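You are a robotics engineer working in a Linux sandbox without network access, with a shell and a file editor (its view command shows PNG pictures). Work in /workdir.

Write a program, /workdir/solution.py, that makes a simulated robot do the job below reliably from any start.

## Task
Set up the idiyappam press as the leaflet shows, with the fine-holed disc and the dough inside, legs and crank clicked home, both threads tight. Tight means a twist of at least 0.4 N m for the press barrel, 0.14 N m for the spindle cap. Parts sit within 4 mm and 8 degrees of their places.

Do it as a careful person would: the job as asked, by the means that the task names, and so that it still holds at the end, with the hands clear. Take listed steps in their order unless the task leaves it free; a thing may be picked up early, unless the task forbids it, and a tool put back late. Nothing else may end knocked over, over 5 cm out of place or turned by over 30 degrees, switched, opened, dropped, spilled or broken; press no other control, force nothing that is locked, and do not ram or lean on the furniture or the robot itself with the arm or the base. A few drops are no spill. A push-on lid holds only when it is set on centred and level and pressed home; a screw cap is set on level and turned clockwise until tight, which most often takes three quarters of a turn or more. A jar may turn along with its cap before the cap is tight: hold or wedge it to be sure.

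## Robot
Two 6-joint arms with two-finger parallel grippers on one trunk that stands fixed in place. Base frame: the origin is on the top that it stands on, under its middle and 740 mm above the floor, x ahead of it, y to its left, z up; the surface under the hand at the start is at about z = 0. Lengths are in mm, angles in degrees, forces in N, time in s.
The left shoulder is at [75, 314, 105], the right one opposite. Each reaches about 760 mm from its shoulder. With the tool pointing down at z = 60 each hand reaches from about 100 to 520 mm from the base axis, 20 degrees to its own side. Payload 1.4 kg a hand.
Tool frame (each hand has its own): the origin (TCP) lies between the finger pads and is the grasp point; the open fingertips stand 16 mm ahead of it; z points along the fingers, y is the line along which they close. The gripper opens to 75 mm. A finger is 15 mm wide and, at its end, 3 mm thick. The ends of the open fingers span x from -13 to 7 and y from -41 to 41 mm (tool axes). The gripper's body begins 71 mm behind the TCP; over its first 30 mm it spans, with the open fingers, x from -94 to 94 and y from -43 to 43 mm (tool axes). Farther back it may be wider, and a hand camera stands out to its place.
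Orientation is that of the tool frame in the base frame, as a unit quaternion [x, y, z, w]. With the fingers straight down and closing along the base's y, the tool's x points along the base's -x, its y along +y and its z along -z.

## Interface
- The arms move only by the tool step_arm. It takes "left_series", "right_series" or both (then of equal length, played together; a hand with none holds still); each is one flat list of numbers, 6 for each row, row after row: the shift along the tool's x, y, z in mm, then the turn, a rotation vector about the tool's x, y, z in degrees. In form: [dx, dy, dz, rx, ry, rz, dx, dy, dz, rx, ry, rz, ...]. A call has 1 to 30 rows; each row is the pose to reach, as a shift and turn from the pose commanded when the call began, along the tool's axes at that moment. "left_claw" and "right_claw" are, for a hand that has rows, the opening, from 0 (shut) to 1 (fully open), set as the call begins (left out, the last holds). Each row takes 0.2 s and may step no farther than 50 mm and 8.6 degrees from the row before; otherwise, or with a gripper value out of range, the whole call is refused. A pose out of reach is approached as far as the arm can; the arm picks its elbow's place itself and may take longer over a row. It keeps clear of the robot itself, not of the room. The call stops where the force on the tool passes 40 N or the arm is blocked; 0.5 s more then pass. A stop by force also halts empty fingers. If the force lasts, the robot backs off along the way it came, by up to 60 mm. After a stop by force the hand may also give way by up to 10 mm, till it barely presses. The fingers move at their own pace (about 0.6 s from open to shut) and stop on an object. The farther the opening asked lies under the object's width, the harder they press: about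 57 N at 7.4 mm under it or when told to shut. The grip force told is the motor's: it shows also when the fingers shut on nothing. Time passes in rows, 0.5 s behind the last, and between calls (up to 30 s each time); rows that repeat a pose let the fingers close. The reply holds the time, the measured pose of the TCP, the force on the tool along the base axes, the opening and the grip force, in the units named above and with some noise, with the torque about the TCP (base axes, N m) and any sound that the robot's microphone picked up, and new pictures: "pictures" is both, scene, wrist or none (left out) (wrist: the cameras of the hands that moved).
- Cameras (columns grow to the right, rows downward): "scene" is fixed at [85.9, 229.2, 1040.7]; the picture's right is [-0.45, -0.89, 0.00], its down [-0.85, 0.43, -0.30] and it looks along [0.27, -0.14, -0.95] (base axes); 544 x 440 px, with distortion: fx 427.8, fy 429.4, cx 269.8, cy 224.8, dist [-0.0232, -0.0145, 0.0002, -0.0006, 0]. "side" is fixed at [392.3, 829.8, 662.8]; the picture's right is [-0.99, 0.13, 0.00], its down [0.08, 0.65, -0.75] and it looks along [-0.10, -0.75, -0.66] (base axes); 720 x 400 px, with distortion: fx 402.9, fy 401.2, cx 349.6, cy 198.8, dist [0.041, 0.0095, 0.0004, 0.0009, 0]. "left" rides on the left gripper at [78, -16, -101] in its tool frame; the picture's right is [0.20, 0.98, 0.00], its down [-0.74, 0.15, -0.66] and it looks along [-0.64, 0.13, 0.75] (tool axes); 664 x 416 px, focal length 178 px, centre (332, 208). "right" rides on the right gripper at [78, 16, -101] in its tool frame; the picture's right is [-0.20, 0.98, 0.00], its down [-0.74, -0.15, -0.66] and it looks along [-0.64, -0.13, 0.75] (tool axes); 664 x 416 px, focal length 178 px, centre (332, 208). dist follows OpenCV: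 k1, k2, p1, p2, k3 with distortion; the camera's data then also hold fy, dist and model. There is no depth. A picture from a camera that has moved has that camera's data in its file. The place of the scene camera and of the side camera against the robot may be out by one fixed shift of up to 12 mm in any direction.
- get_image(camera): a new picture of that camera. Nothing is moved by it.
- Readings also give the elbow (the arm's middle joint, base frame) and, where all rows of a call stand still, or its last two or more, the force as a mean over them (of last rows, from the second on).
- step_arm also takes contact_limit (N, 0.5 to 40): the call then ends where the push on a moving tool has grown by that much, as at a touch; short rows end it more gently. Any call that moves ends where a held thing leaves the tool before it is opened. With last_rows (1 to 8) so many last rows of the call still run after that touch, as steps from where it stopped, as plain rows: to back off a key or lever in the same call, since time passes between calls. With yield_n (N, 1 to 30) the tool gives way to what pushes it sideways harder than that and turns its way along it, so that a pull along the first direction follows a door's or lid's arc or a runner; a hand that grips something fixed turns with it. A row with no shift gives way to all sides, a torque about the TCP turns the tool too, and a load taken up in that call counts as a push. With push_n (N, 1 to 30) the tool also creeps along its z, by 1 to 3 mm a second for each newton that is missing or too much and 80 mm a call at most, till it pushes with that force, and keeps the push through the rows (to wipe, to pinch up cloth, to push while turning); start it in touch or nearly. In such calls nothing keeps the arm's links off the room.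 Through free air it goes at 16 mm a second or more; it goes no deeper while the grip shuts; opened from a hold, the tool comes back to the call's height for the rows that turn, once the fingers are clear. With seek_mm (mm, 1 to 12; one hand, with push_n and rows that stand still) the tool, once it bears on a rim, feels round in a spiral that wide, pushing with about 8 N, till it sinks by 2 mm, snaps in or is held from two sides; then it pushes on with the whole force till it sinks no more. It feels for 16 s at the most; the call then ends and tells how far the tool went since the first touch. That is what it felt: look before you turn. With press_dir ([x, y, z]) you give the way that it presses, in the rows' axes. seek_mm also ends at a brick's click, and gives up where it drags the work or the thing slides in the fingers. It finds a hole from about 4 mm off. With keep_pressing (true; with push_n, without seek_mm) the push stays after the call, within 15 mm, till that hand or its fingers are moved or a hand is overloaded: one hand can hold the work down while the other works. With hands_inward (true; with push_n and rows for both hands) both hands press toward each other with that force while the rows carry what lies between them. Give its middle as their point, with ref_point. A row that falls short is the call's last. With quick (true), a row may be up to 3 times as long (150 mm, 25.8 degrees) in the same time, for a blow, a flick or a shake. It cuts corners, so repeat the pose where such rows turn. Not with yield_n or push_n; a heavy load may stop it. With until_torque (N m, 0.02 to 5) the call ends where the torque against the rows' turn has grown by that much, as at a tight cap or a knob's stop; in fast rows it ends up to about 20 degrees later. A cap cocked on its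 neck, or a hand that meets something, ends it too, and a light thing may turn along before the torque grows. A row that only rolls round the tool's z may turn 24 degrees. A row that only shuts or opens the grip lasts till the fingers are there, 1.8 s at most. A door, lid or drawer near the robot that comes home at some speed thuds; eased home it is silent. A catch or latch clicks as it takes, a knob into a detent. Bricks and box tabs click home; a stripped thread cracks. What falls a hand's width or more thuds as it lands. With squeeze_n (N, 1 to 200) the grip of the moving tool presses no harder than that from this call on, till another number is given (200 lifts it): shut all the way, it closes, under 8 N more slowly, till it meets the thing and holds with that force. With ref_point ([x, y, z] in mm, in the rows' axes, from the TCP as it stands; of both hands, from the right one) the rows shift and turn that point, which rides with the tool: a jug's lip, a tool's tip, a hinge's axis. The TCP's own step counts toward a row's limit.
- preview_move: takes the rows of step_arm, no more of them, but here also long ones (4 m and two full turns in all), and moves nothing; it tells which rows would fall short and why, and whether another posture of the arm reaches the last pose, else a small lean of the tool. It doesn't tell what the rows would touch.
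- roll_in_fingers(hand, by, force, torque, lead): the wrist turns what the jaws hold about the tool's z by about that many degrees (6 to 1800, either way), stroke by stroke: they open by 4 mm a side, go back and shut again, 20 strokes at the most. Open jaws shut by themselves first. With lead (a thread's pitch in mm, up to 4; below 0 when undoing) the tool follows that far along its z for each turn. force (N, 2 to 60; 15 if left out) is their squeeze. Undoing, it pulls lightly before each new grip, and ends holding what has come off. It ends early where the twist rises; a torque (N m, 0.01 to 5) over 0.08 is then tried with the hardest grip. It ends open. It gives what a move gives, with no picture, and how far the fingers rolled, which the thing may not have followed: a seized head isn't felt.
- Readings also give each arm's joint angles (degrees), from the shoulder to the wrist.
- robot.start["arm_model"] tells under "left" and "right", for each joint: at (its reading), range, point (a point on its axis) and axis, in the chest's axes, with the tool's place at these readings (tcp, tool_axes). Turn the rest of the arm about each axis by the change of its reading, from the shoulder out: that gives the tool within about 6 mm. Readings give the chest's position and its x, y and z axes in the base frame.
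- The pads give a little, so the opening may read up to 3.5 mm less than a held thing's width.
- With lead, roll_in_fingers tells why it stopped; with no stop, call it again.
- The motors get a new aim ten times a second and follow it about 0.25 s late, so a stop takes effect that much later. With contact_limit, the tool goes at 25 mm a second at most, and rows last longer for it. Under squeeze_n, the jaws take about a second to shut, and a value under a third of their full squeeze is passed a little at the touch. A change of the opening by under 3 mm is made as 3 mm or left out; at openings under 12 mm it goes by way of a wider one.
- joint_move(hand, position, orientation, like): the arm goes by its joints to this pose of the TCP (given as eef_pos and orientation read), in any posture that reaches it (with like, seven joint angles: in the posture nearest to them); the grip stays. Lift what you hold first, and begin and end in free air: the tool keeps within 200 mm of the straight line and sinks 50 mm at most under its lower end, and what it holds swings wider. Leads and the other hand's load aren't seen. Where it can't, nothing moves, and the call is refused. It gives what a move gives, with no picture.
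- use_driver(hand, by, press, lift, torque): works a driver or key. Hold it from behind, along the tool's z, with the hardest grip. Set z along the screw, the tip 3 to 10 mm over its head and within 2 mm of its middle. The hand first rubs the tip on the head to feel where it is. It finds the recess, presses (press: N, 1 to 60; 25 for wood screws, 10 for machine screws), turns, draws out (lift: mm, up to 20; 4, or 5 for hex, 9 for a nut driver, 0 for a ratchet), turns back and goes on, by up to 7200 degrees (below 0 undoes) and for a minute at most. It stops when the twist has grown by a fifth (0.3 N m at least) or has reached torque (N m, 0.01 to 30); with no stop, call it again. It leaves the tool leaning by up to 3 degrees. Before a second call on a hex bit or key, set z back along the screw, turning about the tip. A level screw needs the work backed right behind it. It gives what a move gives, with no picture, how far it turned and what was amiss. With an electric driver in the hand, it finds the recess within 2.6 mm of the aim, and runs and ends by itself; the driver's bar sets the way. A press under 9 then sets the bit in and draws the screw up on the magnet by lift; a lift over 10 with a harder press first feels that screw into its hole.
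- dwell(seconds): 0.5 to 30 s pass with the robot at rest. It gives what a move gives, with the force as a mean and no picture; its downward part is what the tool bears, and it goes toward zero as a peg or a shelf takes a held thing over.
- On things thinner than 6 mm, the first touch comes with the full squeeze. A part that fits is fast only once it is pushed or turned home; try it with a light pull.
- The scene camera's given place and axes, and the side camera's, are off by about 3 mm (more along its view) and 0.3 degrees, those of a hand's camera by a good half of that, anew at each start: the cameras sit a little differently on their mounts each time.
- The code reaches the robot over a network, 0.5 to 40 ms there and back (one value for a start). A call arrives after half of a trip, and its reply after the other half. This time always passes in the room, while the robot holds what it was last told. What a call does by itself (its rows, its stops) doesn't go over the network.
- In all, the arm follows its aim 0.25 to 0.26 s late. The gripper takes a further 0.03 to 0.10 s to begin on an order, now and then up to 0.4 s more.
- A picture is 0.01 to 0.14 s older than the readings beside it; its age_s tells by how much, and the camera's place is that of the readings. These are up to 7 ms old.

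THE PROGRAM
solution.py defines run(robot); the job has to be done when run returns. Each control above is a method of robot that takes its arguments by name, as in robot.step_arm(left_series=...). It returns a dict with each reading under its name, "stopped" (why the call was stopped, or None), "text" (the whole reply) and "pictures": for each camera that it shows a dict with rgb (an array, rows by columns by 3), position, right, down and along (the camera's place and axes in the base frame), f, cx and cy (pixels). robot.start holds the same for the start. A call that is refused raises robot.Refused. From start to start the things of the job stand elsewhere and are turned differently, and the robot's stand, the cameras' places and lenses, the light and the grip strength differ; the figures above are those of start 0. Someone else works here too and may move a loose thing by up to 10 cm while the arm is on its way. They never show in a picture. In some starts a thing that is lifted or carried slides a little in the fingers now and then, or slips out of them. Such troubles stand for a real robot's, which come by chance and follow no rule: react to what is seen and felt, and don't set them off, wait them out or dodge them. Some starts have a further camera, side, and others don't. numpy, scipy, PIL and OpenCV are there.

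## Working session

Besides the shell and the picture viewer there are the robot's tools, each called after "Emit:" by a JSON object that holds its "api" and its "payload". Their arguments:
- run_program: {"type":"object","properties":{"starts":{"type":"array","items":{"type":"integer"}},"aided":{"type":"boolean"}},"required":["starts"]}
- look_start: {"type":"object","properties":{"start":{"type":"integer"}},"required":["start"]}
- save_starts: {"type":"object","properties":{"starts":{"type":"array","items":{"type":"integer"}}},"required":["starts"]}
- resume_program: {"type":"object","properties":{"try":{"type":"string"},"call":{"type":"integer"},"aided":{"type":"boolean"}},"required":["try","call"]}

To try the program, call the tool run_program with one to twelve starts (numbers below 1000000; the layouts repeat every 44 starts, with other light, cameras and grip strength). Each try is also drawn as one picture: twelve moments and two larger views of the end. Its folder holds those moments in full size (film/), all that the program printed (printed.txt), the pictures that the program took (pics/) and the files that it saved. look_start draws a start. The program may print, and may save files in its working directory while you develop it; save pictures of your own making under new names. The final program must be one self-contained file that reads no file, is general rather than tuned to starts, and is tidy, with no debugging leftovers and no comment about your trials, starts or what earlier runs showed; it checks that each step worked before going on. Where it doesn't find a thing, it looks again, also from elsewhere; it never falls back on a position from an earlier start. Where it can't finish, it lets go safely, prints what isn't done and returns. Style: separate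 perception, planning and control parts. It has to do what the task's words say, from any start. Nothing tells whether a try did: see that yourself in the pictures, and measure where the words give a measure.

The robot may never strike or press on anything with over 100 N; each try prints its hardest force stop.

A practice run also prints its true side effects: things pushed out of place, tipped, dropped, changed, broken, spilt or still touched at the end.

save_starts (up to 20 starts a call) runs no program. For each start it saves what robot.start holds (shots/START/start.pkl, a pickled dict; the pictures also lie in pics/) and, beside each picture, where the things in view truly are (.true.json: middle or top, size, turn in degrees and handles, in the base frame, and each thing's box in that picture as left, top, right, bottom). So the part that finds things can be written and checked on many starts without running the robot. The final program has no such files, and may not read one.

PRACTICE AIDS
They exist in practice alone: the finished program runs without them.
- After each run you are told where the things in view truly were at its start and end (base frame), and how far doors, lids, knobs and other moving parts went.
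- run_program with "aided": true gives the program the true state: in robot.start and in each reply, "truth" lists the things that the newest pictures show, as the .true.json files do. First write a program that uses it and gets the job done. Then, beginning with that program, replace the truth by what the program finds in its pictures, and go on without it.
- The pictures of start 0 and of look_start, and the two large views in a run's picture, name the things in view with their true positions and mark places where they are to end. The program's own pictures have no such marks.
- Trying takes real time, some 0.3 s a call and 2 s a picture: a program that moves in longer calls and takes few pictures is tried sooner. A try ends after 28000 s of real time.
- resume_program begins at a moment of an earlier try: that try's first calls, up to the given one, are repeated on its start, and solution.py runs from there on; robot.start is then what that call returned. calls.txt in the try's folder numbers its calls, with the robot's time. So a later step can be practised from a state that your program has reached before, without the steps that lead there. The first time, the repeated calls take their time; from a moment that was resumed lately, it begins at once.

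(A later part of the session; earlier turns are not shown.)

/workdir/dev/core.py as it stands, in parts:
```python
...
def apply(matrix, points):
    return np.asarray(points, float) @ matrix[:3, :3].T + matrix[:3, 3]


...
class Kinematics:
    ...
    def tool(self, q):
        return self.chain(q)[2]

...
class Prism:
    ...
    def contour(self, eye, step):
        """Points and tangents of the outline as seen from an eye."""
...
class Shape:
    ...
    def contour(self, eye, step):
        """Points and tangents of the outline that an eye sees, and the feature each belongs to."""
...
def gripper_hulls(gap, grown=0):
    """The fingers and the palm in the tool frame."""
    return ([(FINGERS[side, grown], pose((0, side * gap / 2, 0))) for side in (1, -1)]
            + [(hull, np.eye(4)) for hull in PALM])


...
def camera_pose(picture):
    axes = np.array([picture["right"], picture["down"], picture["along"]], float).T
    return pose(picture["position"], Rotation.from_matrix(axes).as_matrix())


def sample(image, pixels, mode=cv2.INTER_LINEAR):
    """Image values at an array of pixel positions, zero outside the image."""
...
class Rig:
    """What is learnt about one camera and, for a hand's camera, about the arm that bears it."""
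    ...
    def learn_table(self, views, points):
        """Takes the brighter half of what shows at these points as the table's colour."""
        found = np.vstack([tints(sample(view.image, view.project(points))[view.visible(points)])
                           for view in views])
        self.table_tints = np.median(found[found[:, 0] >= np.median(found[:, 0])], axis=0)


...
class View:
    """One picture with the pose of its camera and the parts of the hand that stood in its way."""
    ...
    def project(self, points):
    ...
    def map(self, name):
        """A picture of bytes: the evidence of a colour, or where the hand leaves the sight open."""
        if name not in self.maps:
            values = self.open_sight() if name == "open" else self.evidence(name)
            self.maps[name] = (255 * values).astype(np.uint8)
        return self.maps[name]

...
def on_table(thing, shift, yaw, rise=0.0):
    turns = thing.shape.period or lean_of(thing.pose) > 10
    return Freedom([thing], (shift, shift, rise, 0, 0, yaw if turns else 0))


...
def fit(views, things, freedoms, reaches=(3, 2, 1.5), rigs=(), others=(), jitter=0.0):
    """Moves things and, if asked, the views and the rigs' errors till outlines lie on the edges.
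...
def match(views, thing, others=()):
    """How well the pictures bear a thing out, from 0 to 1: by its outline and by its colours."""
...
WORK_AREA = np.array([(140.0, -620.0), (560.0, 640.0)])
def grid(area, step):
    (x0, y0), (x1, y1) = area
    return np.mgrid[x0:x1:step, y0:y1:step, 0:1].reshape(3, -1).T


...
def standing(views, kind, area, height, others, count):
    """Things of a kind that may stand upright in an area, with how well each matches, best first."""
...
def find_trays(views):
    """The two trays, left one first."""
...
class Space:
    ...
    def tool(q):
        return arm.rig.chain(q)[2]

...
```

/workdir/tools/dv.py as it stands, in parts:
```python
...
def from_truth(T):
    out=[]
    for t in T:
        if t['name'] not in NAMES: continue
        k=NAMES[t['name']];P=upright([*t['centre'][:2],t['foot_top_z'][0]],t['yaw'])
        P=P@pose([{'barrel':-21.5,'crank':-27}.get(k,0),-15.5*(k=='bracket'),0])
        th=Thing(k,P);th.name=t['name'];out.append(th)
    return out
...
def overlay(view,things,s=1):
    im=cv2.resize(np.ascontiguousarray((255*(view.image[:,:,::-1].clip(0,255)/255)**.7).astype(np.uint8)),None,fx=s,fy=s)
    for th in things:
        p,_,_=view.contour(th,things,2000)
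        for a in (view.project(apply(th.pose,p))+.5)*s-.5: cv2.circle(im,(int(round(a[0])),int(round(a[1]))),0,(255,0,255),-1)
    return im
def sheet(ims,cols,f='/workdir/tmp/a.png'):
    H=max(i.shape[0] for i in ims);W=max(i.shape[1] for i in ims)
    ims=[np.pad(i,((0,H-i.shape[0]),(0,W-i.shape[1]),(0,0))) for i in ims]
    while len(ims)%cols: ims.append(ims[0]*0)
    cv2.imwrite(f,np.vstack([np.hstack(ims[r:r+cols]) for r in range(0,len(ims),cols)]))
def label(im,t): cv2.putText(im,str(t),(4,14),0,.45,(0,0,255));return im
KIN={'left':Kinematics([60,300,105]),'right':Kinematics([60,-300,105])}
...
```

Emit:
{"api": "run_program", "payload": {"starts": [0,1,2,3,4,5,6,8,9,13], "aided": true}}

```text
start 0: the program ran to its end; ended at 82 s after 47 calls; force stops 0; side effects: none; picture: runs/020_start0/film.png
truly, at the start (base frame, mm): round press board middle [360.0, 74.0, 10.0], turned -86.0 degrees; noodle dish middle [302.0, 459.0, 14.0], turned -96.0 degrees; three-cornered bracket middle [291.0, 306.0, 15.0], turned -96.0 degrees; fine-holed disc middle [254.0, -168.0, 16.0], turned -98.0 degrees; rice dough roll middle [355.0, -92.0, 31.0], turned -98.0 degrees; brass piston middle [339.0, -169.0, 16.0], turned -98.0 degrees; press leg middle [441.0, 464.0, 54.0], turned -96.0 degrees; press leg middle [435.0, 410.0, 54.0], turned -96.0 degrees; press leg middle [430.0, 355.0, 54.0], turned -96.0 degrees; press barrel middle [436.0, -128.0, 44.0], turned -98.0 degrees; spindle cap middle [420.0, -241.0, 39.0], turned -98.0 degrees; press crank middle [325.0, -275.0, 23.0], turned -98.0 degrees; dark tray middle [340.0, -199.0, 7.0], turned -98.0 degrees; slotted disc middle [243.0, -247.0, 16.0], turned -98.0 degrees; dark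 tray middle [333.0, 370.0, 10.0], turned -96.0 degrees; star-holed disc middle [264.0, -88.0, 16.0], turned -98.0 degrees
truly, at the end (base frame, mm): round press board middle [360.0, 74.0, 10.0], turned -86.0 degrees; noodle dish middle [302.0, 459.0, 14.0], turned -96.0 degrees; three-cornered bracket middle [291.0, 306.0, 15.0], turned -96.0 degrees; fine-holed disc middle [254.0, -168.0, 16.0], turned -98.0 degrees; rice dough roll middle [355.0, -92.0, 31.0], turned -98.0 degrees; brass piston middle [339.0, -169.0, 16.0], turned -98.0 degrees; press leg middle [441.0, 464.0, 54.0], turned -96.0 degrees; press leg middle [435.0, 410.0, 54.0], turned -96.0 degrees; press leg middle [430.0, 355.0, 54.0], turned -96.0 degrees; press barrel middle [436.0, -128.0, 44.0], turned -98.0 degrees; spindle cap middle [420.0, -241.0, 39.0], turned -98.0 degrees; press crank middle [325.0, -275.0, 23.0], turned -98.0 degrees; slotted disc middle [243.0, -247.0, 16.0], turned -98.0 degrees; dark tray middle [333.0, 370.0, 10.0], turned -96.0 degrees
21 45 5

start 1: the program ran to its end; ended at 78 s after 47 calls; force stops 0; side effects: none; picture: runs/020_start1/film.png
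truly, at the start (base frame, mm): round press board middle [365.0, 161.0, 10.0], turned -95.0 degrees; noodle dish middle [311.0, 539.0, 14.0], turned -92.0 degrees; three-cornered bracket middle [311.0, 386.0, 15.0], turned -92.0 degrees; fine-holed disc middle [268.0, -91.0, 16.0], turned -90.0 degrees; rice dough roll middle [359.0, -3.0, 31.0], turned -90.0 degrees; brass piston middle [353.0, -81.0, 16.0], turned -90.0 degrees; press leg middle [449.0, 554.0, 54.0], turned -92.0 degrees; press leg middle [448.0, 499.0, 54.0], turned -92.0 degrees; press leg middle [446.0, 444.0, 54.0], turned -92.0 degrees; press barrel middle [443.0, -28.0, 44.0], turned -90.0 degrees; spindle cap middle [442.0, -142.0, 39.0], turned -90.0 degrees; press crank middle [352.0, -188.0, 23.0], turned -90.0 degrees; slotted disc middle [267.0, -171.0, 16.0], turned -90.0 degrees; dark tray middle [348.0, 453.0, 10.0], turned -92.0 degrees; dark tray middle [358.0, -111.0, 7.0], turned -90.0 degrees; star-holed disc middle [268.0, -11.0, 16.0], turned -90.0 degrees
truly, at the end (base frame, mm): round press board middle [365.0, 161.0, 10.0], turned -95.0 degrees; noodle dish middle [311.0, 539.0, 14.0], turned -92.0 degrees; three-cornered bracket middle [311.0, 386.0, 15.0], turned -92.0 degrees; fine-holed disc middle [268.0, -91.0, 16.0], turned -90.0 degrees; rice dough roll middle [359.0, -3.0, 31.0], turned -90.0 degrees; brass piston middle [353.0, -81.0, 16.0], turned -90.0 degrees; press leg middle [449.0, 554.0, 54.0], turned -92.0 degrees; press leg middle [448.0, 499.0, 54.0], turned -92.0 degrees; press leg middle [446.0, 444.0, 54.0], turned -92.0 degrees; press barrel middle [443.0, -28.0, 44.0], turned -90.0 degrees; spindle cap middle [442.0, -142.0, 39.0], turned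 -90.0 degrees; press crank middle [352.0, -188.0, 23.0], turned -90.0 degrees; dark tray middle [348.0, 453.0, 10.0], turned -92.0 degrees
21 45 5

start 2: the program ran to its end; ended at 78 s after 47 calls; force stops 0; side effects: none; picture: runs/020_start2/film.png
truly, at the start (base frame, mm): round press board middle [331.0, 168.0, 10.0], turned -96.0 degrees; noodle dish middle [295.0, 528.0, 14.0], turned -85.0 degrees; three-cornered bracket middle [315.0, 376.0, 15.0], turned -85.0 degrees; fine-holed disc middle [244.0, -91.0, 16.0], turned -84.0 degrees; rice dough roll middle [325.0, 6.0, 31.0], turned -84.0 degrees; brass piston middle [328.0, -73.0, 16.0], turned -84.0 degrees; press leg middle [430.0, 561.0, 54.0], turned -85.0 degrees; press leg middle [435.0, 506.0, 54.0], turned -85.0 degrees; press leg middle [441.0, 451.0, 54.0], turned -85.0 degrees; press barrel middle [412.0, -10.0, 44.0], turned -84.0 degrees; spindle cap middle [423.0, -123.0, 39.0], turned -84.0 degrees; press crank middle [338.0, -179.0, 23.0], turned -84.0 degrees; slotted disc middle [252.0, -171.0, 16.0], turned -84.0 degrees; dark tray middle [335.0, -102.0, 7.0], turned -84.0 degrees; dark tray middle [343.0, 447.0, 10.0], turned -85.0 degrees; star-holed disc middle [236.0, -11.0, 16.0], turned -84.0 degrees
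truly, at the end (base frame, mm): round press board middle [331.0, 168.0, 10.0], turned -96.0 degrees; noodle dish middle [295.0, 528.0, 14.0], turned -85.0 degrees; three-cornered bracket middle [315.0, 376.0, 15.0], turned -85.0 degrees; fine-holed disc middle [244.0, -91.0, 16.0], turned -84.0 degrees; rice dough roll middle [325.0, 6.0, 31.0], turned -84.0 degrees; brass piston middle [328.0, -73.0, 16.0], turned -84.0 degrees; press leg middle [430.0, 561.0, 54.0], turned -85.0 degrees; press leg middle [435.0, 506.0, 54.0], turned -85.0 degrees; press leg middle [441.0, 451.0, 54.0], turned -85.0 degrees; press barrel middle [412.0, -10.0, 44.0], turned -84.0 degrees; spindle cap middle [423.0, -123.0, 39.0], turned -84.0 degrees; press crank middle [338.0, -179.0, 23.0], turned -84.0 degrees; dark tray middle [343.0, 447.0, 10.0], turned -85.0 degrees; slotted disc middle [252.0, -171.0, 16.0], turned -84.0 degrees
21 43 6

start 3: the program ran to its end; ended at 80 s after 47 calls; force stops 0; side effects: none; picture: runs/020_start3/film.png
truly, at the start (base frame, mm): round press board middle [344.0, -40.0, 10.0], turned -92.0 degrees; noodle dish middle [324.0, 313.0, 14.0], turned -92.0 degrees; three-cornered bracket middle [325.0, 160.0, 15.0], turned -92.0 degrees; fine-holed disc middle [228.0, -287.0, 16.0], turned -87.0 degrees; rice dough roll middle [313.0, -195.0, 31.0], turned -87.0 degrees; brass piston middle [312.0, -273.0, 16.0], turned -87.0 degrees; press leg middle [462.0, 329.0, 54.0], turned -92.0 degrees; press leg middle [460.0, 274.0, 54.0], turned -92.0 degrees; press leg middle [459.0, 219.0, 54.0], turned -92.0 degrees; press barrel middle [399.0, -215.0, 44.0], turned -87.0 degrees; spindle cap middle [405.0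, -328.0, 39.0], turned -87.0 degrees; press crank middle [318.0, -380.0, 23.0], turned -87.0 degrees; dark tray middle [361.0, 227.0, 10.0], turned -92.0 degrees; dark tray middle [319.0, -303.0, 7.0], turned -87.0 degrees; slotted disc middle [232.0, -367.0, 16.0], turned -87.0 degrees; star-holed disc middle [224.0, -207.0, 16.0], turned -87.0 degrees
truly, at the end (base frame, mm): round press board middle [344.0, -40.0, 10.0], turned -92.0 degrees; noodle dish middle [324.0, 313.0, 14.0], turned -92.0 degrees; three-cornered bracket middle [325.0, 160.0, 15.0], turned -92.0 degrees; fine-holed disc middle [228.0, -287.0, 16.0], turned -87.0 degrees; rice dough roll middle [313.0, -195.0, 31.0], turned -87.0 degrees; brass piston middle [312.0, -273.0, 16.0], turned -87.0 degrees; press leg middle [462.0, 329.0, 54.0], turned -92.0 degrees; press leg middle [460.0, 274.0, 54.0], turned -92.0 degrees; press leg middle [459.0, 219.0, 54.0], turned -92.0 degrees; press barrel middle [399.0, -215.0, 44.0], turned -87.0 degrees; spindle cap middle [405.0, -328.0, 39.0], turned -87.0 degrees; press crank middle [318.0, -380.0, 23.0], turned -87.0 degrees; slotted disc middle [232.0, -367.0, 16.0], turned -87.0 degrees; dark tray middle [319.0, -303.0, 7.0], turned -87.0 degrees; star-holed disc middle [224.0, -207.0, 16.0], turned -87.0 degrees
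21 41 5

start 4: the program crashed; ended at 79 s after 46 calls; force stops 0; side effects: none; picture: runs/020_start4/film.png
truly, at the start (base frame, mm): round press board middle [297.0, 121.0, 10.0], turned -89.0 degrees; noodle dish middle [257.0, 516.0, 14.0], turned -96.0 degrees; three-cornered bracket middle [245.0, 364.0, 15.0], turned -96.0 degrees; fine-holed disc middle [197.0, -124.0, 16.0], turned -93.0 degrees; rice dough roll middle [292.0, -41.0, 31.0], turned -93.0 degrees; brass piston middle [283.0, -119.0, 16.0], turned -93.0 degrees; press leg middle [396.0, 521.0, 54.0], turned -96.0 degrees; press leg middle [390.0, 466.0, 54.0], turned -96.0 degrees; press leg middle [384.0, 411.0, 54.0], turned -96.0 degrees; press barrel middle [376.0, -70.0, 44.0], turned -93.0 degrees; spindle cap middle [369.0, -184.0, 39.0], turned -93.0 degrees; press crank middle [276.0, -226.0, 23.0], turned -93.0 degrees; dark tray middle [287.0, 427.0, 10.0], turned -96.0 degrees; dark tray middle [286.0, -149.0, 7.0], turned -93.0 degrees; slotted disc middle [193.0, -204.0, 16.0], turned -93.0 degrees; press leaflet middle [567.0, 98.0, 133.0], turned -90.0 degrees
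truly, at the end (base frame, mm): round press board middle [297.0, 121.0, 10.0], turned -89.0 degrees; noodle dish middle [257.0, 516.0, 14.0], turned -96.0 degrees; three-cornered bracket middle [245.0, 364.0, 15.0], turned -96.0 degrees; fine-holed disc middle [197.0, -124.0, 16.0], turned -93.0 degrees; rice dough roll middle [292.0, -41.0, 31.0], turned -93.0 degrees; brass piston middle [283.0, -119.0, 16.0], turned -93.0 degrees; press leg middle [396.0, 521.0, 54.0], turned -96.0 degrees; press leg middle [390.0, 466.0, 54.0], turned -96.0 degrees; press leg middle [384.0, 411.0, 54.0], turned -96.0 degrees; press barrel middle [376.0, -70.0, 44.0], turned -93.0 degrees; spindle cap middle [369.0, -184.0, 39.0], turned -93.0 degrees; press crank middle [276.0, -226.0, 23.0], turned -93.0 degrees; star-holed disc middle [202.0, -44.0, 16.0], turned -93.0 degrees; slotted disc middle [193.0, -204.0, 16.0], turned -93.0 degrees; dark tray middle [286.0, -149.0, 7.0], turned -93.0 degrees; dark tray middle [287.0, 427.0, 10.0], turned -96.0 degrees
Traceback (most recent call last):
  File "solution.py", line 13, in run
    a.follow(route(a,high,hand_hulls(75),a.aim,a.motors(T)),45,rest=2)
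    ~~~~~~~~^^^^^^^^^^^^^^^^^^^^^^^^^^^^^^^^^^^^^^^^^^^^^^^^^^^^^^^^^^
  File "/workdir/dev/core.py", line 1016, in follow
    return self.play(aims[1:] + aims[-1:] * rest, **options)
           ~~~~~~~~~^^^^^^^^^^^^^^^^^^^^^^^^^^^^^^^^^^^^^^^^
  File "/workdir/dev/core.py", line 993, in play
    raise Stopped(reply["stopped"] or "out of reach")
core.Stopped: out of reach

start 5: the program ran to its end; ended at 75 s after 47 calls; force stops 0; side effects: none; picture: runs/020_start5/film.png
truly, at the start (base frame, mm): round press board middle [328.0, -125.0, 10.0], turned -107.0 degrees; noodle dish middle [280.0, 266.0, 14.0], turned -101.0 degrees; three-cornered bracket middle [257.0, 115.0, 15.0], turned -101.0 degrees; fine-holed disc middle [268.0, -385.0, 16.0], turned -87.0 degrees; rice dough roll middle [352.0, -292.0, 31.0], turned -87.0 degrees; brass piston middle [352.0, -371.0, 16.0], turned -87.0 degrees; press leg middle [419.0, 260.0, 54.0], turned -101.0 degrees; press leg middle [409.0, 206.0, 54.0], turned -101.0 degrees; press leg middle [399.0, 152.0, 54.0], turned -101.0 degrees; press barrel middle [439.0, -312.0, 44.0], turned -87.0 degrees; spindle cap middle [445.0, -425.0, 39.0], turned -87.0 degrees; press crank middle [358.0, -478.0, 23.0], turned -87.0 degrees; dark tray middle [359.0, -400.0, 7.0], turned -87.0 degrees; star-holed disc middle [263.0, -306.0, 16.0], turned -87.0 degrees; dark tray middle [304.0, 175.0, 10.0], turned -101.0 degrees; slotted disc middle [272.0, -465.0, 16.0], turned -87.0 degrees
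truly, at the end (base frame, mm): round press board middle [328.0, -125.0, 10.0], turned -107.0 degrees; noodle dish middle [280.0, 266.0, 14.0], turned -101.0 degrees; three-cornered bracket middle [257.0, 115.0, 15.0], turned -101.0 degrees; fine-holed disc middle [268.0, -385.0, 16.0], turned -87.0 degrees; rice dough roll middle [352.0, -292.0, 31.0], turned -87.0 degrees; brass piston middle [352.0, -371.0, 16.0], turned -87.0 degrees; press leg middle [419.0, 260.0, 54.0], turned -101.0 degrees; press leg middle [409.0, 206.0, 54.0], turned -101.0 degrees; press leg middle [399.0, 152.0, 54.0], turned -101.0 degrees; press barrel middle [439.0, -312.0, 44.0], turned -87.0 degrees; spindle cap middle [445.0, -425.0, 39.0], turned -87.0 degrees; press crank middle [358.0, -478.0, 23.0], turned -87.0 degrees; slotted disc middle [272.0, -465.0, 16.0], turned -87.0 degrees; star-holed disc middle [263.0, -306.0, 16.0], turned -87.0 degrees; dark tray middle [359.0, -400.0, 7.0], turned -87.0 degrees; dark tray middle [304.0, 175.0, 10.0], turned -101.0 degrees
21 44 6

start 6: the program crashed; ended at 73 s after 45 calls; force stops 0; side effects: none; picture: runs/020_start6/film.png
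truly, at the start (base frame, mm): round press board middle [271.0, 129.0, 10.0], turned -90.0 degrees; noodle dish middle [230.0, 497.0, 14.0], turned -86.0 degrees; three-cornered bracket middle [245.0, 345.0, 15.0], turned -86.0 degrees; fine-holed disc middle [200.0, -143.0, 16.0], turned -81.0 degrees; rice dough roll middle [275.0, -41.0, 31.0], turned -81.0 degrees; brass piston middle [282.0, -119.0, 16.0], turned -81.0 degrees; press leg middle [366.0, 526.0, 54.0], turned -86.0 degrees; press leg middle [370.0, 471.0, 54.0], turned -86.0 degrees; press leg middle [373.0, 416.0, 54.0], turned -86.0 degrees; press barrel middle [363.0, -52.0, 44.0], turned -81.0 degrees; spindle cap middle [381.0, -164.0, 39.0], turned -81.0 degrees; press crank middle [299.0, -225.0, 23.0], turned -81.0 degrees; dark tray middle [275.0, 415.0, 10.0], turned -86.0 degrees; dark tray middle [292.0, -148.0, 7.0], turned -81.0 degrees; slotted disc middle [212.0, -222.0, 16.0], turned -81.0 degrees; star-holed disc middle [187.0, -64.0, 16.0], turned -81.0 degrees
truly, at the end (base frame, mm): round press board middle [271.0, 129.0, 10.0], turned -90.0 degrees; noodle dish middle [230.0, 497.0, 14.0], turned -86.0 degrees; three-cornered bracket middle [245.0, 345.0, 15.0], turned -86.0 degrees; fine-holed disc middle [200.0, -143.0, 16.0], turned -81.0 degrees; rice dough roll middle [275.0, -41.0, 31.0], turned -81.0 degrees; brass piston middle [282.0, -119.0, 16.0], turned -81.0 degrees; press leg middle [366.0, 526.0, 54.0], turned -86.0 degrees; press leg middle [370.0, 471.0, 54.0], turned -86.0 degrees; press leg middle [373.0, 416.0, 54.0], turned -86.0 degrees; press barrel middle [363.0, -52.0, 44.0], turned -81.0 degrees; spindle cap middle [381.0, -164.0, 39.0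], turned -81.0 degrees; press crank middle [299.0, -225.0, 23.0], turned -81.0 degrees; star-holed disc middle [187.0, -64.0, 16.0], turned -81.0 degrees; dark tray middle [292.0, -148.0, 7.0], turned -81.0 degrees; dark tray middle [275.0, 415.0, 10.0], turned -86.0 degrees; slotted disc middle [212.0, -222.0, 16.0], turned -81.0 degrees
Traceback (most recent call last):
  File "solution.py", line 13, in run
    a.follow(route(a,high,hand_hulls(75),a.aim,a.motors(T)),45,rest=2)
    ~~~~~~~~^^^^^^^^^^^^^^^^^^^^^^^^^^^^^^^^^^^^^^^^^^^^^^^^^^^^^^^^^^
  File "/workdir/dev/core.py", line 1016, in follow
    return self.play(aims[1:] + aims[-1:] * rest, **options)
           ~~~~~~~~~^^^^^^^^^^^^^^^^^^^^^^^^^^^^^^^^^^^^^^^^
  File "/workdir/dev/core.py", line 993, in play
    raise Stopped(reply["stopped"] or "out of reach")
core.Stopped: out of reach

start 8: the program ran to its end; ended at 77 s after 47 calls; force stops 0; side effects: none; picture: runs/020_start8/film.png
truly, at the start (base frame, mm): round press board middle [364.0, 67.0, 10.0], turned -100.0 degrees; noodle dish middle [278.0, 442.0, 14.0], turned -91.0 degrees; three-cornered bracket middle [281.0, 289.0, 15.0], turned -91.0 degrees; fine-holed disc middle [274.0, -188.0, 16.0], turned -91.0 degrees; rice dough roll middle [366.0, -102.0, 31.0], turned -91.0 degrees; brass piston middle [359.0, -180.0, 16.0], turned -91.0 degrees; press leg middle [417.0, 459.0, 54.0], turned -91.0 degrees; press leg middle [416.0, 404.0, 54.0], turned -91.0 degrees; press leg middle [415.0, 349.0, 54.0], turned -91.0 degrees; press barrel middle [450.0, -128.0, 44.0], turned -91.0 degrees; spindle cap middle [448.0, -241.0, 39.0], turned -91.0 degrees; press crank middle [357.0, -287.0, 23.0], turned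 -91.0 degrees; dark tray middle [317.0, 356.0, 10.0], turned -91.0 degrees; dark tray middle [363.0, -210.0, 7.0], turned -91.0 degrees; slotted disc middle [272.0, -268.0, 16.0], turned -91.0 degrees; star-holed disc middle [275.0, -108.0, 16.0], turned -91.0 degrees
truly, at the end (base frame, mm): round press board middle [364.0, 67.0, 10.0], turned -100.0 degrees; noodle dish middle [278.0, 442.0, 14.0], turned -91.0 degrees; three-cornered bracket middle [281.0, 289.0, 15.0], turned -91.0 degrees; fine-holed disc middle [274.0, -188.0, 16.0], turned -91.0 degrees; rice dough roll middle [366.0, -102.0, 31.0], turned -91.0 degrees; brass piston middle [359.0, -180.0, 16.0], turned -91.0 degrees; press leg middle [417.0, 459.0, 54.0], turned -91.0 degrees; press leg middle [416.0, 404.0, 54.0], turned -91.0 degrees; press leg middle [415.0, 349.0, 54.0], turned -91.0 degrees; press barrel middle [450.0, -128.0, 44.0], turned -91.0 degrees; spindle cap middle [448.0, -241.0, 39.0], turned -91.0 degrees; press crank middle [357.0, -287.0, 23.0], turned -91.0 degrees; dark tray middle [317.0, 356.0, 10.0], turned -91.0 degrees; slotted disc middle [272.0, -268.0, 16.0], turned -91.0 degrees
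21 43 5

start 9: the program ran to its end; ended at 81 s after 47 calls; force stops 0; side effects: none; picture: runs/020_start9/film.png
truly, at the start (base frame, mm): round press board middle [311.0, -114.0, 10.0], turned -85.0 degrees; noodle dish middle [301.0, 244.0, 14.0], turned -93.0 degrees; three-cornered bracket middle [300.0, 91.0, 15.0], turned -93.0 degrees; fine-holed disc middle [257.0, -369.0, 16.0], turned -98.0 degrees; rice dough roll middle [358.0, -294.0, 31.0], turned -98.0 degrees; brass piston middle [343.0, -370.0, 16.0], turned -98.0 degrees; press leg middle [440.0, 258.0, 54.0], turned -93.0 degrees; press leg middle [437.0, 203.0, 54.0], turned -93.0 degrees; press leg middle [435.0, 149.0, 54.0], turned -93.0 degrees; press barrel middle [439.0, -329.0, 44.0], turned -98.0 degrees; spindle cap middle [423.0, -442.0, 39.0], turned -98.0 degrees; press crank middle [328.0, -477.0, 23.0], turned -98.0 degrees; star-holed disc middle [268.0, -289.0, 16.0], turned -98.0 degrees; dark tray middle [343.0, -401.0, 7.0], turned -98.0 degrees; dark tray middle [337.0, 158.0, 10.0], turned -93.0 degrees; slotted disc middle [246.0, -448.0, 16.0], turned -98.0 degrees
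truly, at the end (base frame, mm): round press board middle [311.0, -114.0, 10.0], turned -85.0 degrees; noodle dish middle [301.0, 244.0, 14.0], turned -93.0 degrees; three-cornered bracket middle [300.0, 91.0, 15.0], turned -93.0 degrees; fine-holed disc middle [257.0, -369.0, 16.0], turned -98.0 degrees; rice dough roll middle [358.0, -294.0, 31.0], turned -98.0 degrees; brass piston middle [343.0, -370.0, 16.0], turned -98.0 degrees; press leg middle [440.0, 258.0, 54.0], turned -93.0 degrees; press leg middle [437.0, 203.0, 54.0], turned -93.0 degrees; press leg middle [435.0, 149.0, 54.0], turned -93.0 degrees; press barrel middle [439.0, -329.0, 44.0], turned -98.0 degrees; spindle cap middle [423.0, -442.0, 39.0], turned -98.0 degrees; press crank middle [328.0, -477.0, 23.0], turned -98.0 degrees; slotted disc middle [246.0, -448.0, 16.0], turned -98.0 degrees; dark tray middle [343.0, -401.0, 7.0], turned -98.0 degrees; star-holed disc middle [268.0, -289.0, 16.0], turned -98.0 degrees
21 43 5

start 13: the program ran to its end; ended at 82 s after 48 calls; force stops 0; side effects: none; picture: runs/020_start13/film.png
truly, at the start (base frame, mm): round press board middle [309.0, -125.0, 10.0], turned -88.0 degrees; noodle dish middle [314.0, 216.0, 14.0], turned -90.0 degrees; three-cornered bracket middle [320.0, 63.0, 15.0], turned -90.0 degrees; fine-holed disc middle [235.0, -384.0, 16.0], turned -89.0 degrees; rice dough roll middle [323.0, -294.0, 31.0], turned -89.0 degrees; brass piston middle [320.0, -372.0, 16.0], turned -89.0 degrees; press leg middle [452.0, 236.0, 54.0], turned -90.0 degrees; press leg middle [452.0, 181.0, 54.0], turned -90.0 degrees; press leg middle [452.0, 126.0, 54.0], turned -90.0 degrees; press barrel middle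 [408.0, -316.0, 44.0], turned -89.0 degrees; spindle cap middle [411.0, -430.0, 39.0], turned -89.0 degrees; press crank middle [322.0, -479.0, 23.0], turned -89.0 degrees; dark tray middle [325.0, -402.0, 7.0], turned -89.0 degrees; star-holed disc middle [233.0, -304.0, 16.0], turned -89.0 degrees; dark tray middle [354.0, 131.0, 10.0], turned -90.0 degrees; slotted disc middle [237.0, -464.0, 16.0], turned -89.0 degrees
truly, at the end (base frame, mm): round press board middle [309.0, -125.0, 10.0], turned -88.0 degrees; noodle dish middle [314.0, 216.0, 14.0], turned -90.0 degrees; three-cornered bracket middle [320.0, 63.0, 15.0], turned -90.0 degrees; fine-holed disc middle [235.0, -384.0, 16.0], turned -89.0 degrees; rice dough roll middle [323.0, -294.0, 31.0], turned -89.0 degrees; brass piston middle [320.0, -372.0, 16.0], turned -89.0 degrees; press leg middle [452.0, 236.0, 54.0], turned -90.0 degrees; press leg middle [452.0, 181.0, 54.0], turned -90.0 degrees; press leg middle [452.0, 126.0, 54.0], turned -90.0 degrees; press barrel middle [408.0, -316.0, 44.0], turned -89.0 degrees; spindle cap middle [411.0, -430.0, 39.0], turned -89.0 degrees; press crank middle [322.0, -479.0, 23.0], turned -89.0 degrees; slotted disc middle [237.0, -464.0, 16.0], turned -89.0 degrees; star-holed disc middle [233.0, -304.0, 16.0], turned -89.0 degrees; dark tray middle [325.0, -402.0, 7.0], turned -89.0 degrees
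21 44 6
```

```bash
cd /workdir; ls -d runs/020*; du -sh runs; df -h . | tail -1
```

```text
runs/020_start0
runs/020_start1
runs/020_start13
runs/020_start2
runs/020_start3
runs/020_start4
runs/020_start5
runs/020_start6
runs/020_start8
runs/020_start9
651M	runs
/dev/vda        252G  2.5G   79G   4% /
```

```bash
cd /workdir; export OMP_NUM_THREADS=1; cat >> tools/dv.py <<'E'
def survey(s,run='020'):
    D=pickle.load(open(f'/workdir/runs/{run}_start{s}/survey.pkl','rb'));V=[];T=[];rigs={}
    for d in D:
        if d['h']=='scene': v=View(d['pic'],Rig(camera_pose(d['pic'])))
        else:
            if d['h'] not in rigs: rigs[d['h']]=Rig(d['rig'].mount,KIN[d['h']])
            v=View(d['pic'],rigs[d['h']],d['links'],gripper_hulls(d['gap'],2))
        v.h=d['h'];v.gap=d.get('gap');V.append(v)
        for t in d['truth']:
            if not any(o['name']==t['name'] and o['centre']==t['centre'] for o in T): T.append(t)
    return V,rigs,from_truth(T)
E
cat > tmp/l.py <<'E'
import sys; sys.path.insert(0,'/workdir/tools')
from dv import *
ims=[]
for s in (0,1,2,3,5,8,9,13):
    V,rigs,T=survey(s);v=V[0];v.rig.learn_table([v],grid(WORK_AREA,20.))
    th=find_trays([v])+[standing([v],'board',WORK_AREA,0,[],2)[0][1]]
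    ims.append(label(overlay(v,th),s));print(s,[round(match([v],t),2) for t in th])
sheet(ims,4)
E
python tmp/l.py
```

```text
Traceback (most recent call last):
  File "/workdir/tmp/l.py", line 7, in <module>
    ims.append(label(overlay(v,th),s));print(s,[round(match([v],t),2) for t in th])
                     ~~~~~~~^^^^^^
  File "/workdir/tools/dv.py", line 28, in overlay
    p,_,_=view.contour(th,things,2000)
    ^^^^^
ValueError: not enough values to unpack (expected 3, got 2)
```

View /workdir/tmp/a.png

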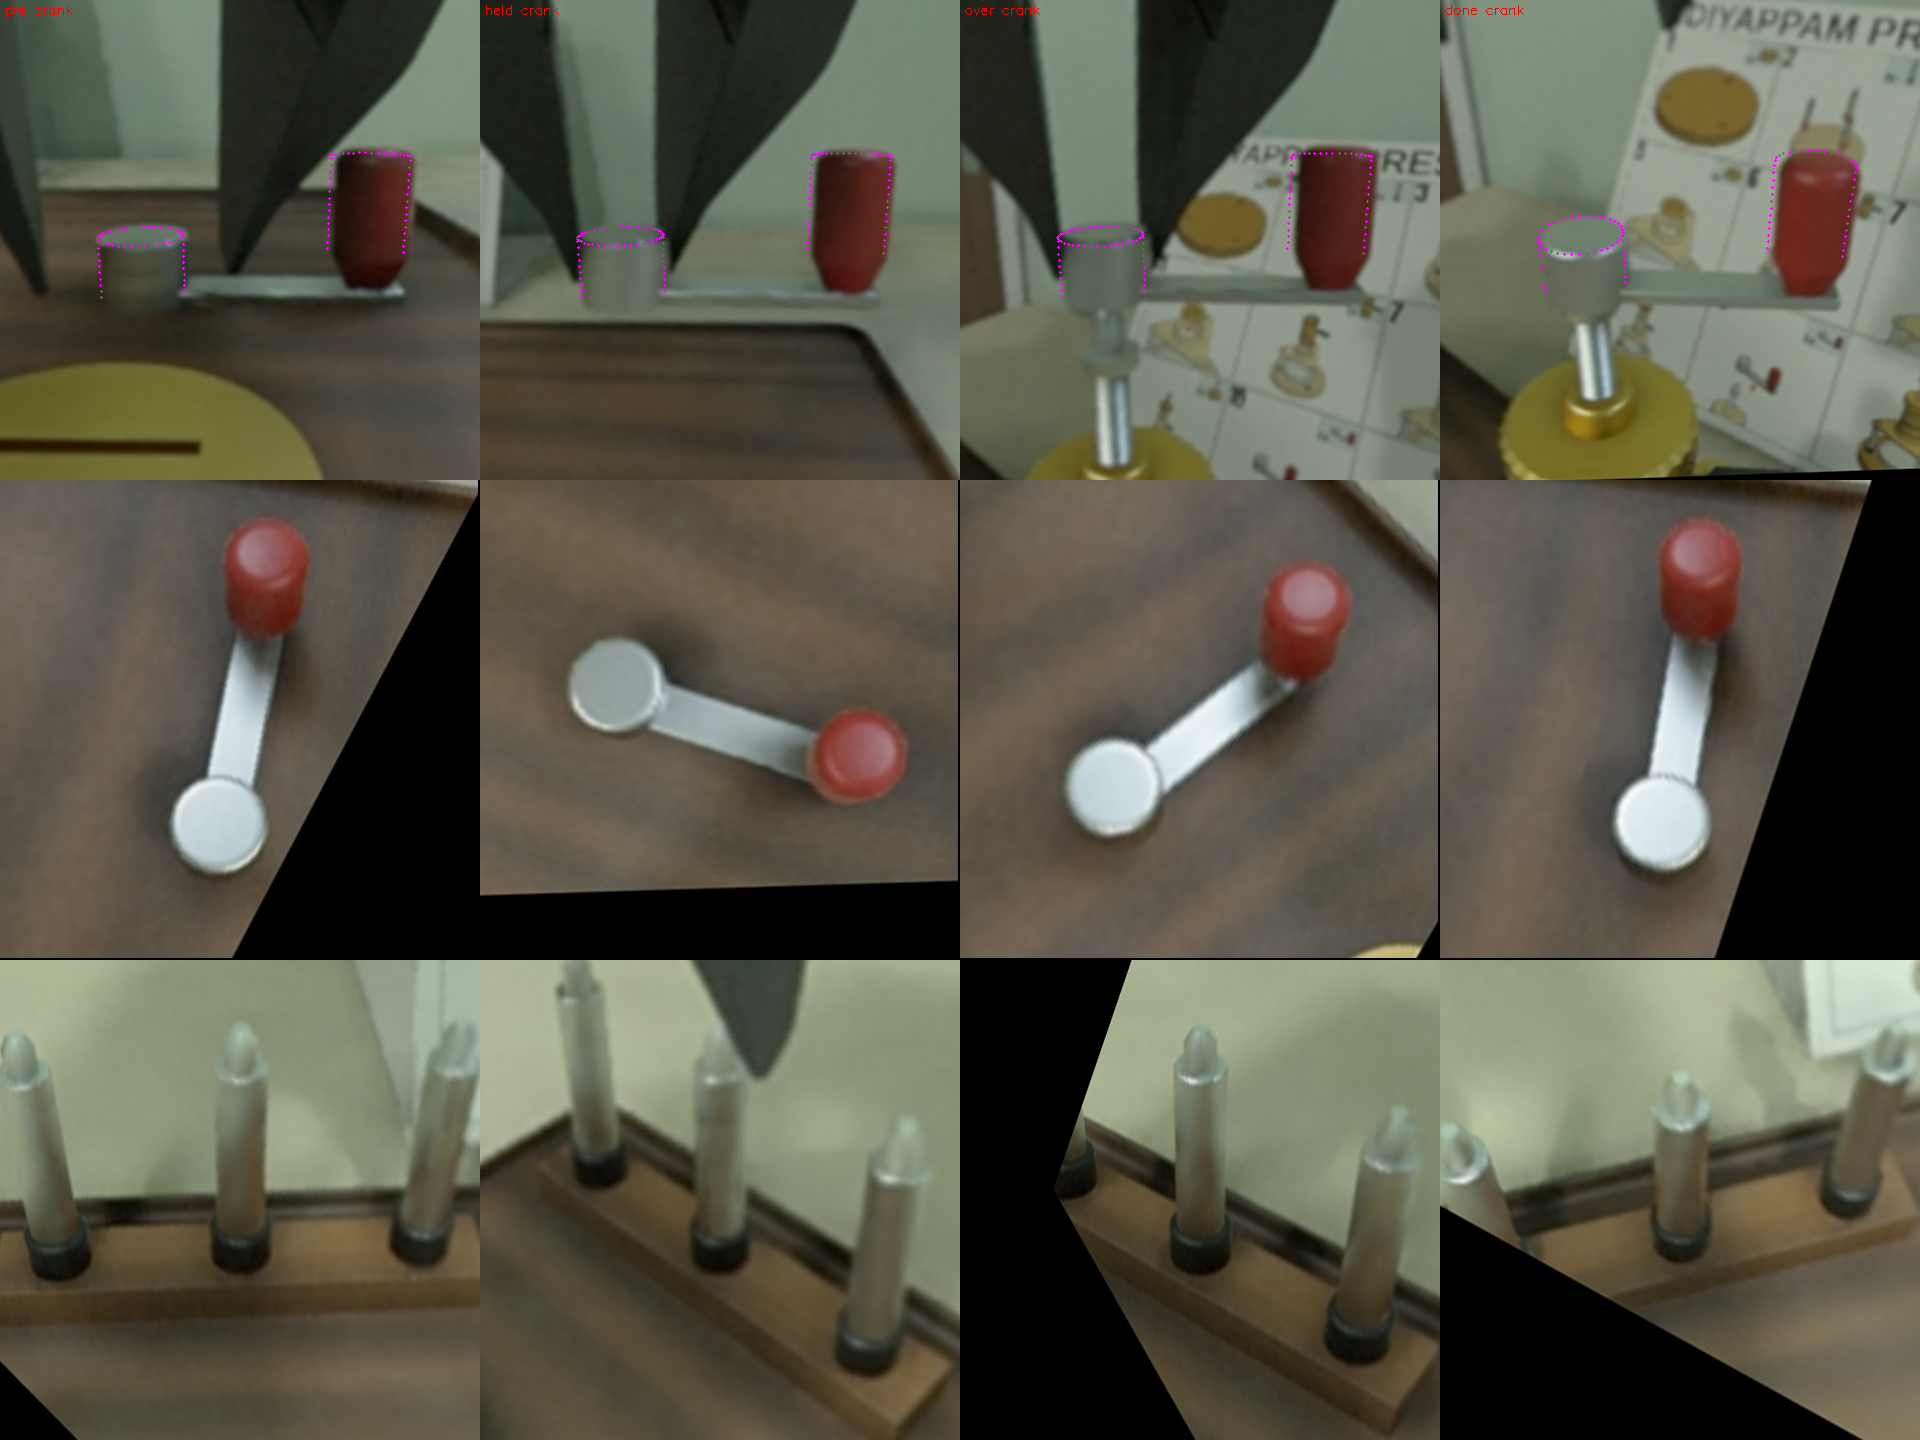

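```bash
cd /workdir; export OMP_NUM_THREADS=1; sed -i 's/p,_,_=view.contour/p,_=view.contour/' tools/dv.py; rm tmp/a.png; python tmp/l.py
```

```text
0 [0.74, 0.58, 0.72]
1 [0.65, 0.47, 0.73]
2 [0.73, 0.58, 0.71]
3 [0.46, 0.3, 0.71]
5 [0.67, 0.55, 0.68]
8 [0.64, 0.58, 0.73]
9 [0.45, 0.57, 0.71]
13 [0.64, 0.61, 0.72]
```

View /workdir/tmp/a.png

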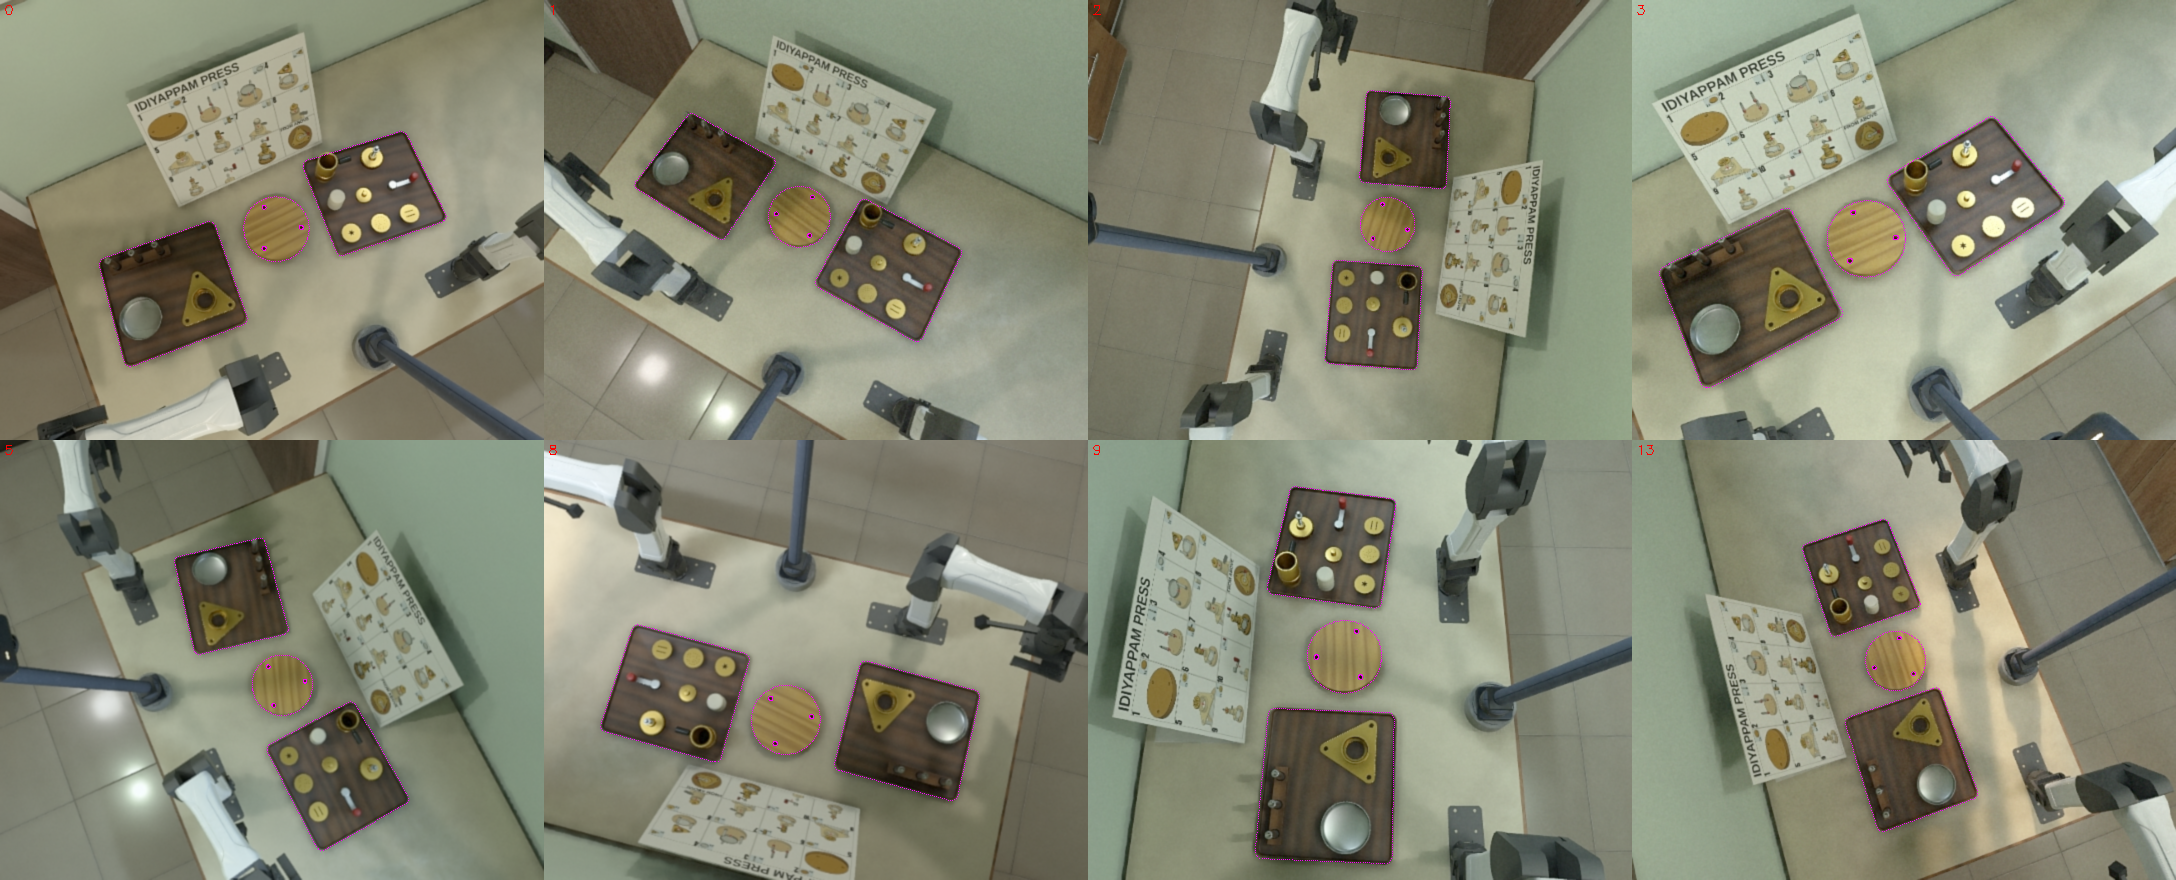

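```bash
cd /workdir; export OMP_NUM_THREADS=1; cat > tmp/l.py <<'E'
import sys; sys.path.insert(0,'/workdir/tools')
from dv import *
for s in (0,1,2,3,5,8,9,13):
    V,rigs,T=survey(s);v=V[0];v.rig.learn_table([v],grid(WORK_AREA,20.));t0=time.time()
    th=find_trays([v])+[standing([v],'board',WORK_AREA,0,[],2)[0][1]]
    fit([v],th,[on_table(t,5,2) for t in th],(3,2),[v.rig])
    pts=grid(WORK_AREA,20.);pts=pts[sample(v.map('pale'),v.project(pts))>128]
    for h,r in rigs.items():
        W=[w for w in V if w.h==h];r.learn_table(W,pts)
        fit(W,th,[],(30,20,12,8,5),[r],jitter=1)
    fit(V,th,[on_table(t,5,2) for t in th],(4,3,2),[v.rig,*rigs.values()],jitter=1)
    print(s,round(time.time()-t0),np.array([np.mean([match([w],t) for t in th if len(w.contour(t,())[0])>20]) for w in V]))
    for h,r in rigs.items(): print('   ',h,r.errors)
    for w in V: w.maps={}
    pickle.dump((V,rigs,T,th),open(f'tmp/s{s}.pkl','wb'))
E
python tmp/l.py
```

```text
0 7 [0.69 0.63 0.63 0.58 0.62 0.62 0.64 0.65 0.66 0.53 0.71 0.56 0.65 0.71 0.6  0.57 0.63 0.68 0.6  0.6  0.61]
    left [ -0.36   0.13   0.26  -3.77  -1.16  -1.5   -1.83   0.25   5.45  -0.05  -0.07  -0.03 -10.14  -1.16   2.74  -0.14  -0.7   -0.  ]
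    right [-0.78  0.23  0.19  1.9  -1.92 -2.24 -2.37  1.96  0.17 -0.03  0.05  0.1  10.46 -2.46 -1.43 -0.22 -0.71 -0.  ]
1 7 [0.7  0.65 0.68 0.69 0.64 0.63 0.57 0.67 0.58 0.6  0.68 0.49 0.65 0.63 0.65 0.56 0.6  0.61 0.54 0.65 0.64]
    left [ 0.2   1.07  0.86  1.81  1.01 -0.16  0.18 -2.06  0.95 -0.12  0.17  0.15  8.39  2.91  0.8   0.   -1.67  0.  ]
    right [  0.46   0.31   0.24  -2.38   1.92   1.67  -1.08   1.    -3.19   0.04  -0.11  -0.05 -10.8    0.77   2.73  -0.24  -0.95   0.  ]
2 6 [0.68 0.63 0.73 0.63 0.61 0.6  0.63 0.53 0.63 0.6  0.68 0.57 0.49 0.62 0.62 0.61 0.64 0.65 0.62 0.62 0.65]
    left [ -0.18  -0.14  -0.33  -1.93  -0.94  -2.68   0.34  -1.19   2.26  -0.23   0.07   0.03 -19.65   1.5    0.56   0.14  -0.14  -0.  ]
    right [ 1.13  0.37  0.28  2.82  3.87  0.87  0.13  0.85 -3.1   0.01 -0.09 -0.08  2.3   2.69 -1.21  0.05 -0.98  0.  ]
3 7 [0.67 0.66 0.61 0.74 0.63 0.63 0.64 0.64 0.55 0.63 0.65 0.64 0.66 0.58 0.68 0.7  0.65 0.68 0.65 0.74 0.65]
    left [ 0.59  0.2   0.12 -2.26  1.16  0.72 -0.22  1.37  2.72 -0.06  0.03  0.03 -6.68  3.45  0.19  0.14 -0.67  0.  ]
    right [ 0.08  0.8   0.15 -2.46 -0.09  0.2  -0.52  1.03 -1.21 -0.14 -0.13 -0.1  -5.12  2.04  2.68 -0.01 -1.3   0.  ]
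5 7 [0.66 0.58 0.63 0.64 0.63 0.65 0.61 0.6  0.6  0.64 0.63 0.69 0.54 0.65 0.5  0.59 0.57 0.64 0.64 0.69 0.63]
    left [-0.14  0.2   0.29  3.91 -0.91  1.18 -0.46 -0.39  0.87  0.14  0.11  0.12 25.4   1.09 -2.84  0.19 -0.63 -0.  ]
    right [-0.11  0.38  0.49  0.42 -0.11 -1.55  0.18 -1.69 -5.5   0.    0.3   0.23 12.42  2.42 -0.61 -0.01 -1.24 -0.  ]
8 7 [0.69 0.64 0.69 0.61 0.63 0.65 0.63 0.59 0.48 0.65 0.66 0.67 0.67 0.7  0.69 0.54 0.61 0.66 0.62 0.21 0.65]
    left [-0.05  0.3   0.4   3.28  0.01 -1.09  1.13 -1.56 -1.44 -0.06  0.05  0.   18.63  0.03 -2.7  -0.16 -1.04 -0.  ]
    right [ -0.72  -0.04   0.16  -4.21  -3.73  -0.5   -0.44  -0.09  -3.22   0.06  -0.06  -0.05 -13.24  -9.22   4.6    0.03  -0.4   -0.  ]
9 7 [0.64 0.56 0.62 0.64 0.7  0.6  0.61 0.62 0.6  0.64 0.63 0.67 0.52 0.53 0.62 0.67 0.67 0.65 0.63 0.7  0.62]
    left [  0.57   0.53   0.49  -3.66   2.12   1.54  -0.32   1.24  -0.91   0.34   0.19   0.19 -12.72  -3.52   0.18   0.56  -1.34   0.  ]
    right [-0.42  0.43  0.07  0.89 -0.11 -3.02 -1.68 -1.89 -1.34 -0.01  0.14  0.14  2.67 -1.46 -0.67 -0.03 -1.06 -0.  ]
13 7 [0.7  0.56 0.6  0.56 0.67 0.57 0.58 0.52 0.54 0.61 0.61 0.65 0.49 0.47 0.66 0.53 0.65 0.61 0.61 0.64 0.63]
    left [  0.15   0.25   0.59  -5.32   1.32  -0.58  -2.34   0.62  -2.89   0.24   0.13   0.18 -15.13   4.08   1.36  -0.    -0.9    0.  ]
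    right [-0.6   0.25  0.09  1.48 -1.92 -3.99 -1.47  0.49  1.25 -0.05 -0.08 -0.06 10.58 -0.93  0.56 -0.08 -0.61 -0.  ]
```

```bash
cd /workdir; export OMP_NUM_THREADS=1; cat > tmp/l.py <<'E'
import sys; sys.path.insert(0,'/workdir/tools')
from dv import *
ims=[]
for s,h in ((3,'right'),(0,'left')):
    V,rigs,T,th=pickle.load(open(f'tmp/s{s}.pkl','rb'));W=[v for v in V if v.h==h]
    m=np.mean([v.image for v in W],0);v=W[0]
    x0,y0,S=170,150,3.2
    im=cv2.resize((255*(m[y0:y0+170,x0:x0+324,::-1]/255)**.55).astype(np.uint8),None,fx=S,fy=S,interpolation=cv2.INTER_CUBIC)
    for hull,fr in gripper_hulls(v.gap)[:2]:
        for c in hull.corners:
            p=(v.project(apply(v.tool@fr,c))-[x0,y0]+.5)*S-.5;cv2.circle(im,tuple(int(x) for x in p),2,(255,0,255),-1);cv2.putText(im,str(c.astype(int).tolist()),tuple(int(x) for x in p),0,.35,(0,0,255))
    ims.append(im)
sheet(ims,2)
E
python tmp/l.py
```

```text
(no output)
```

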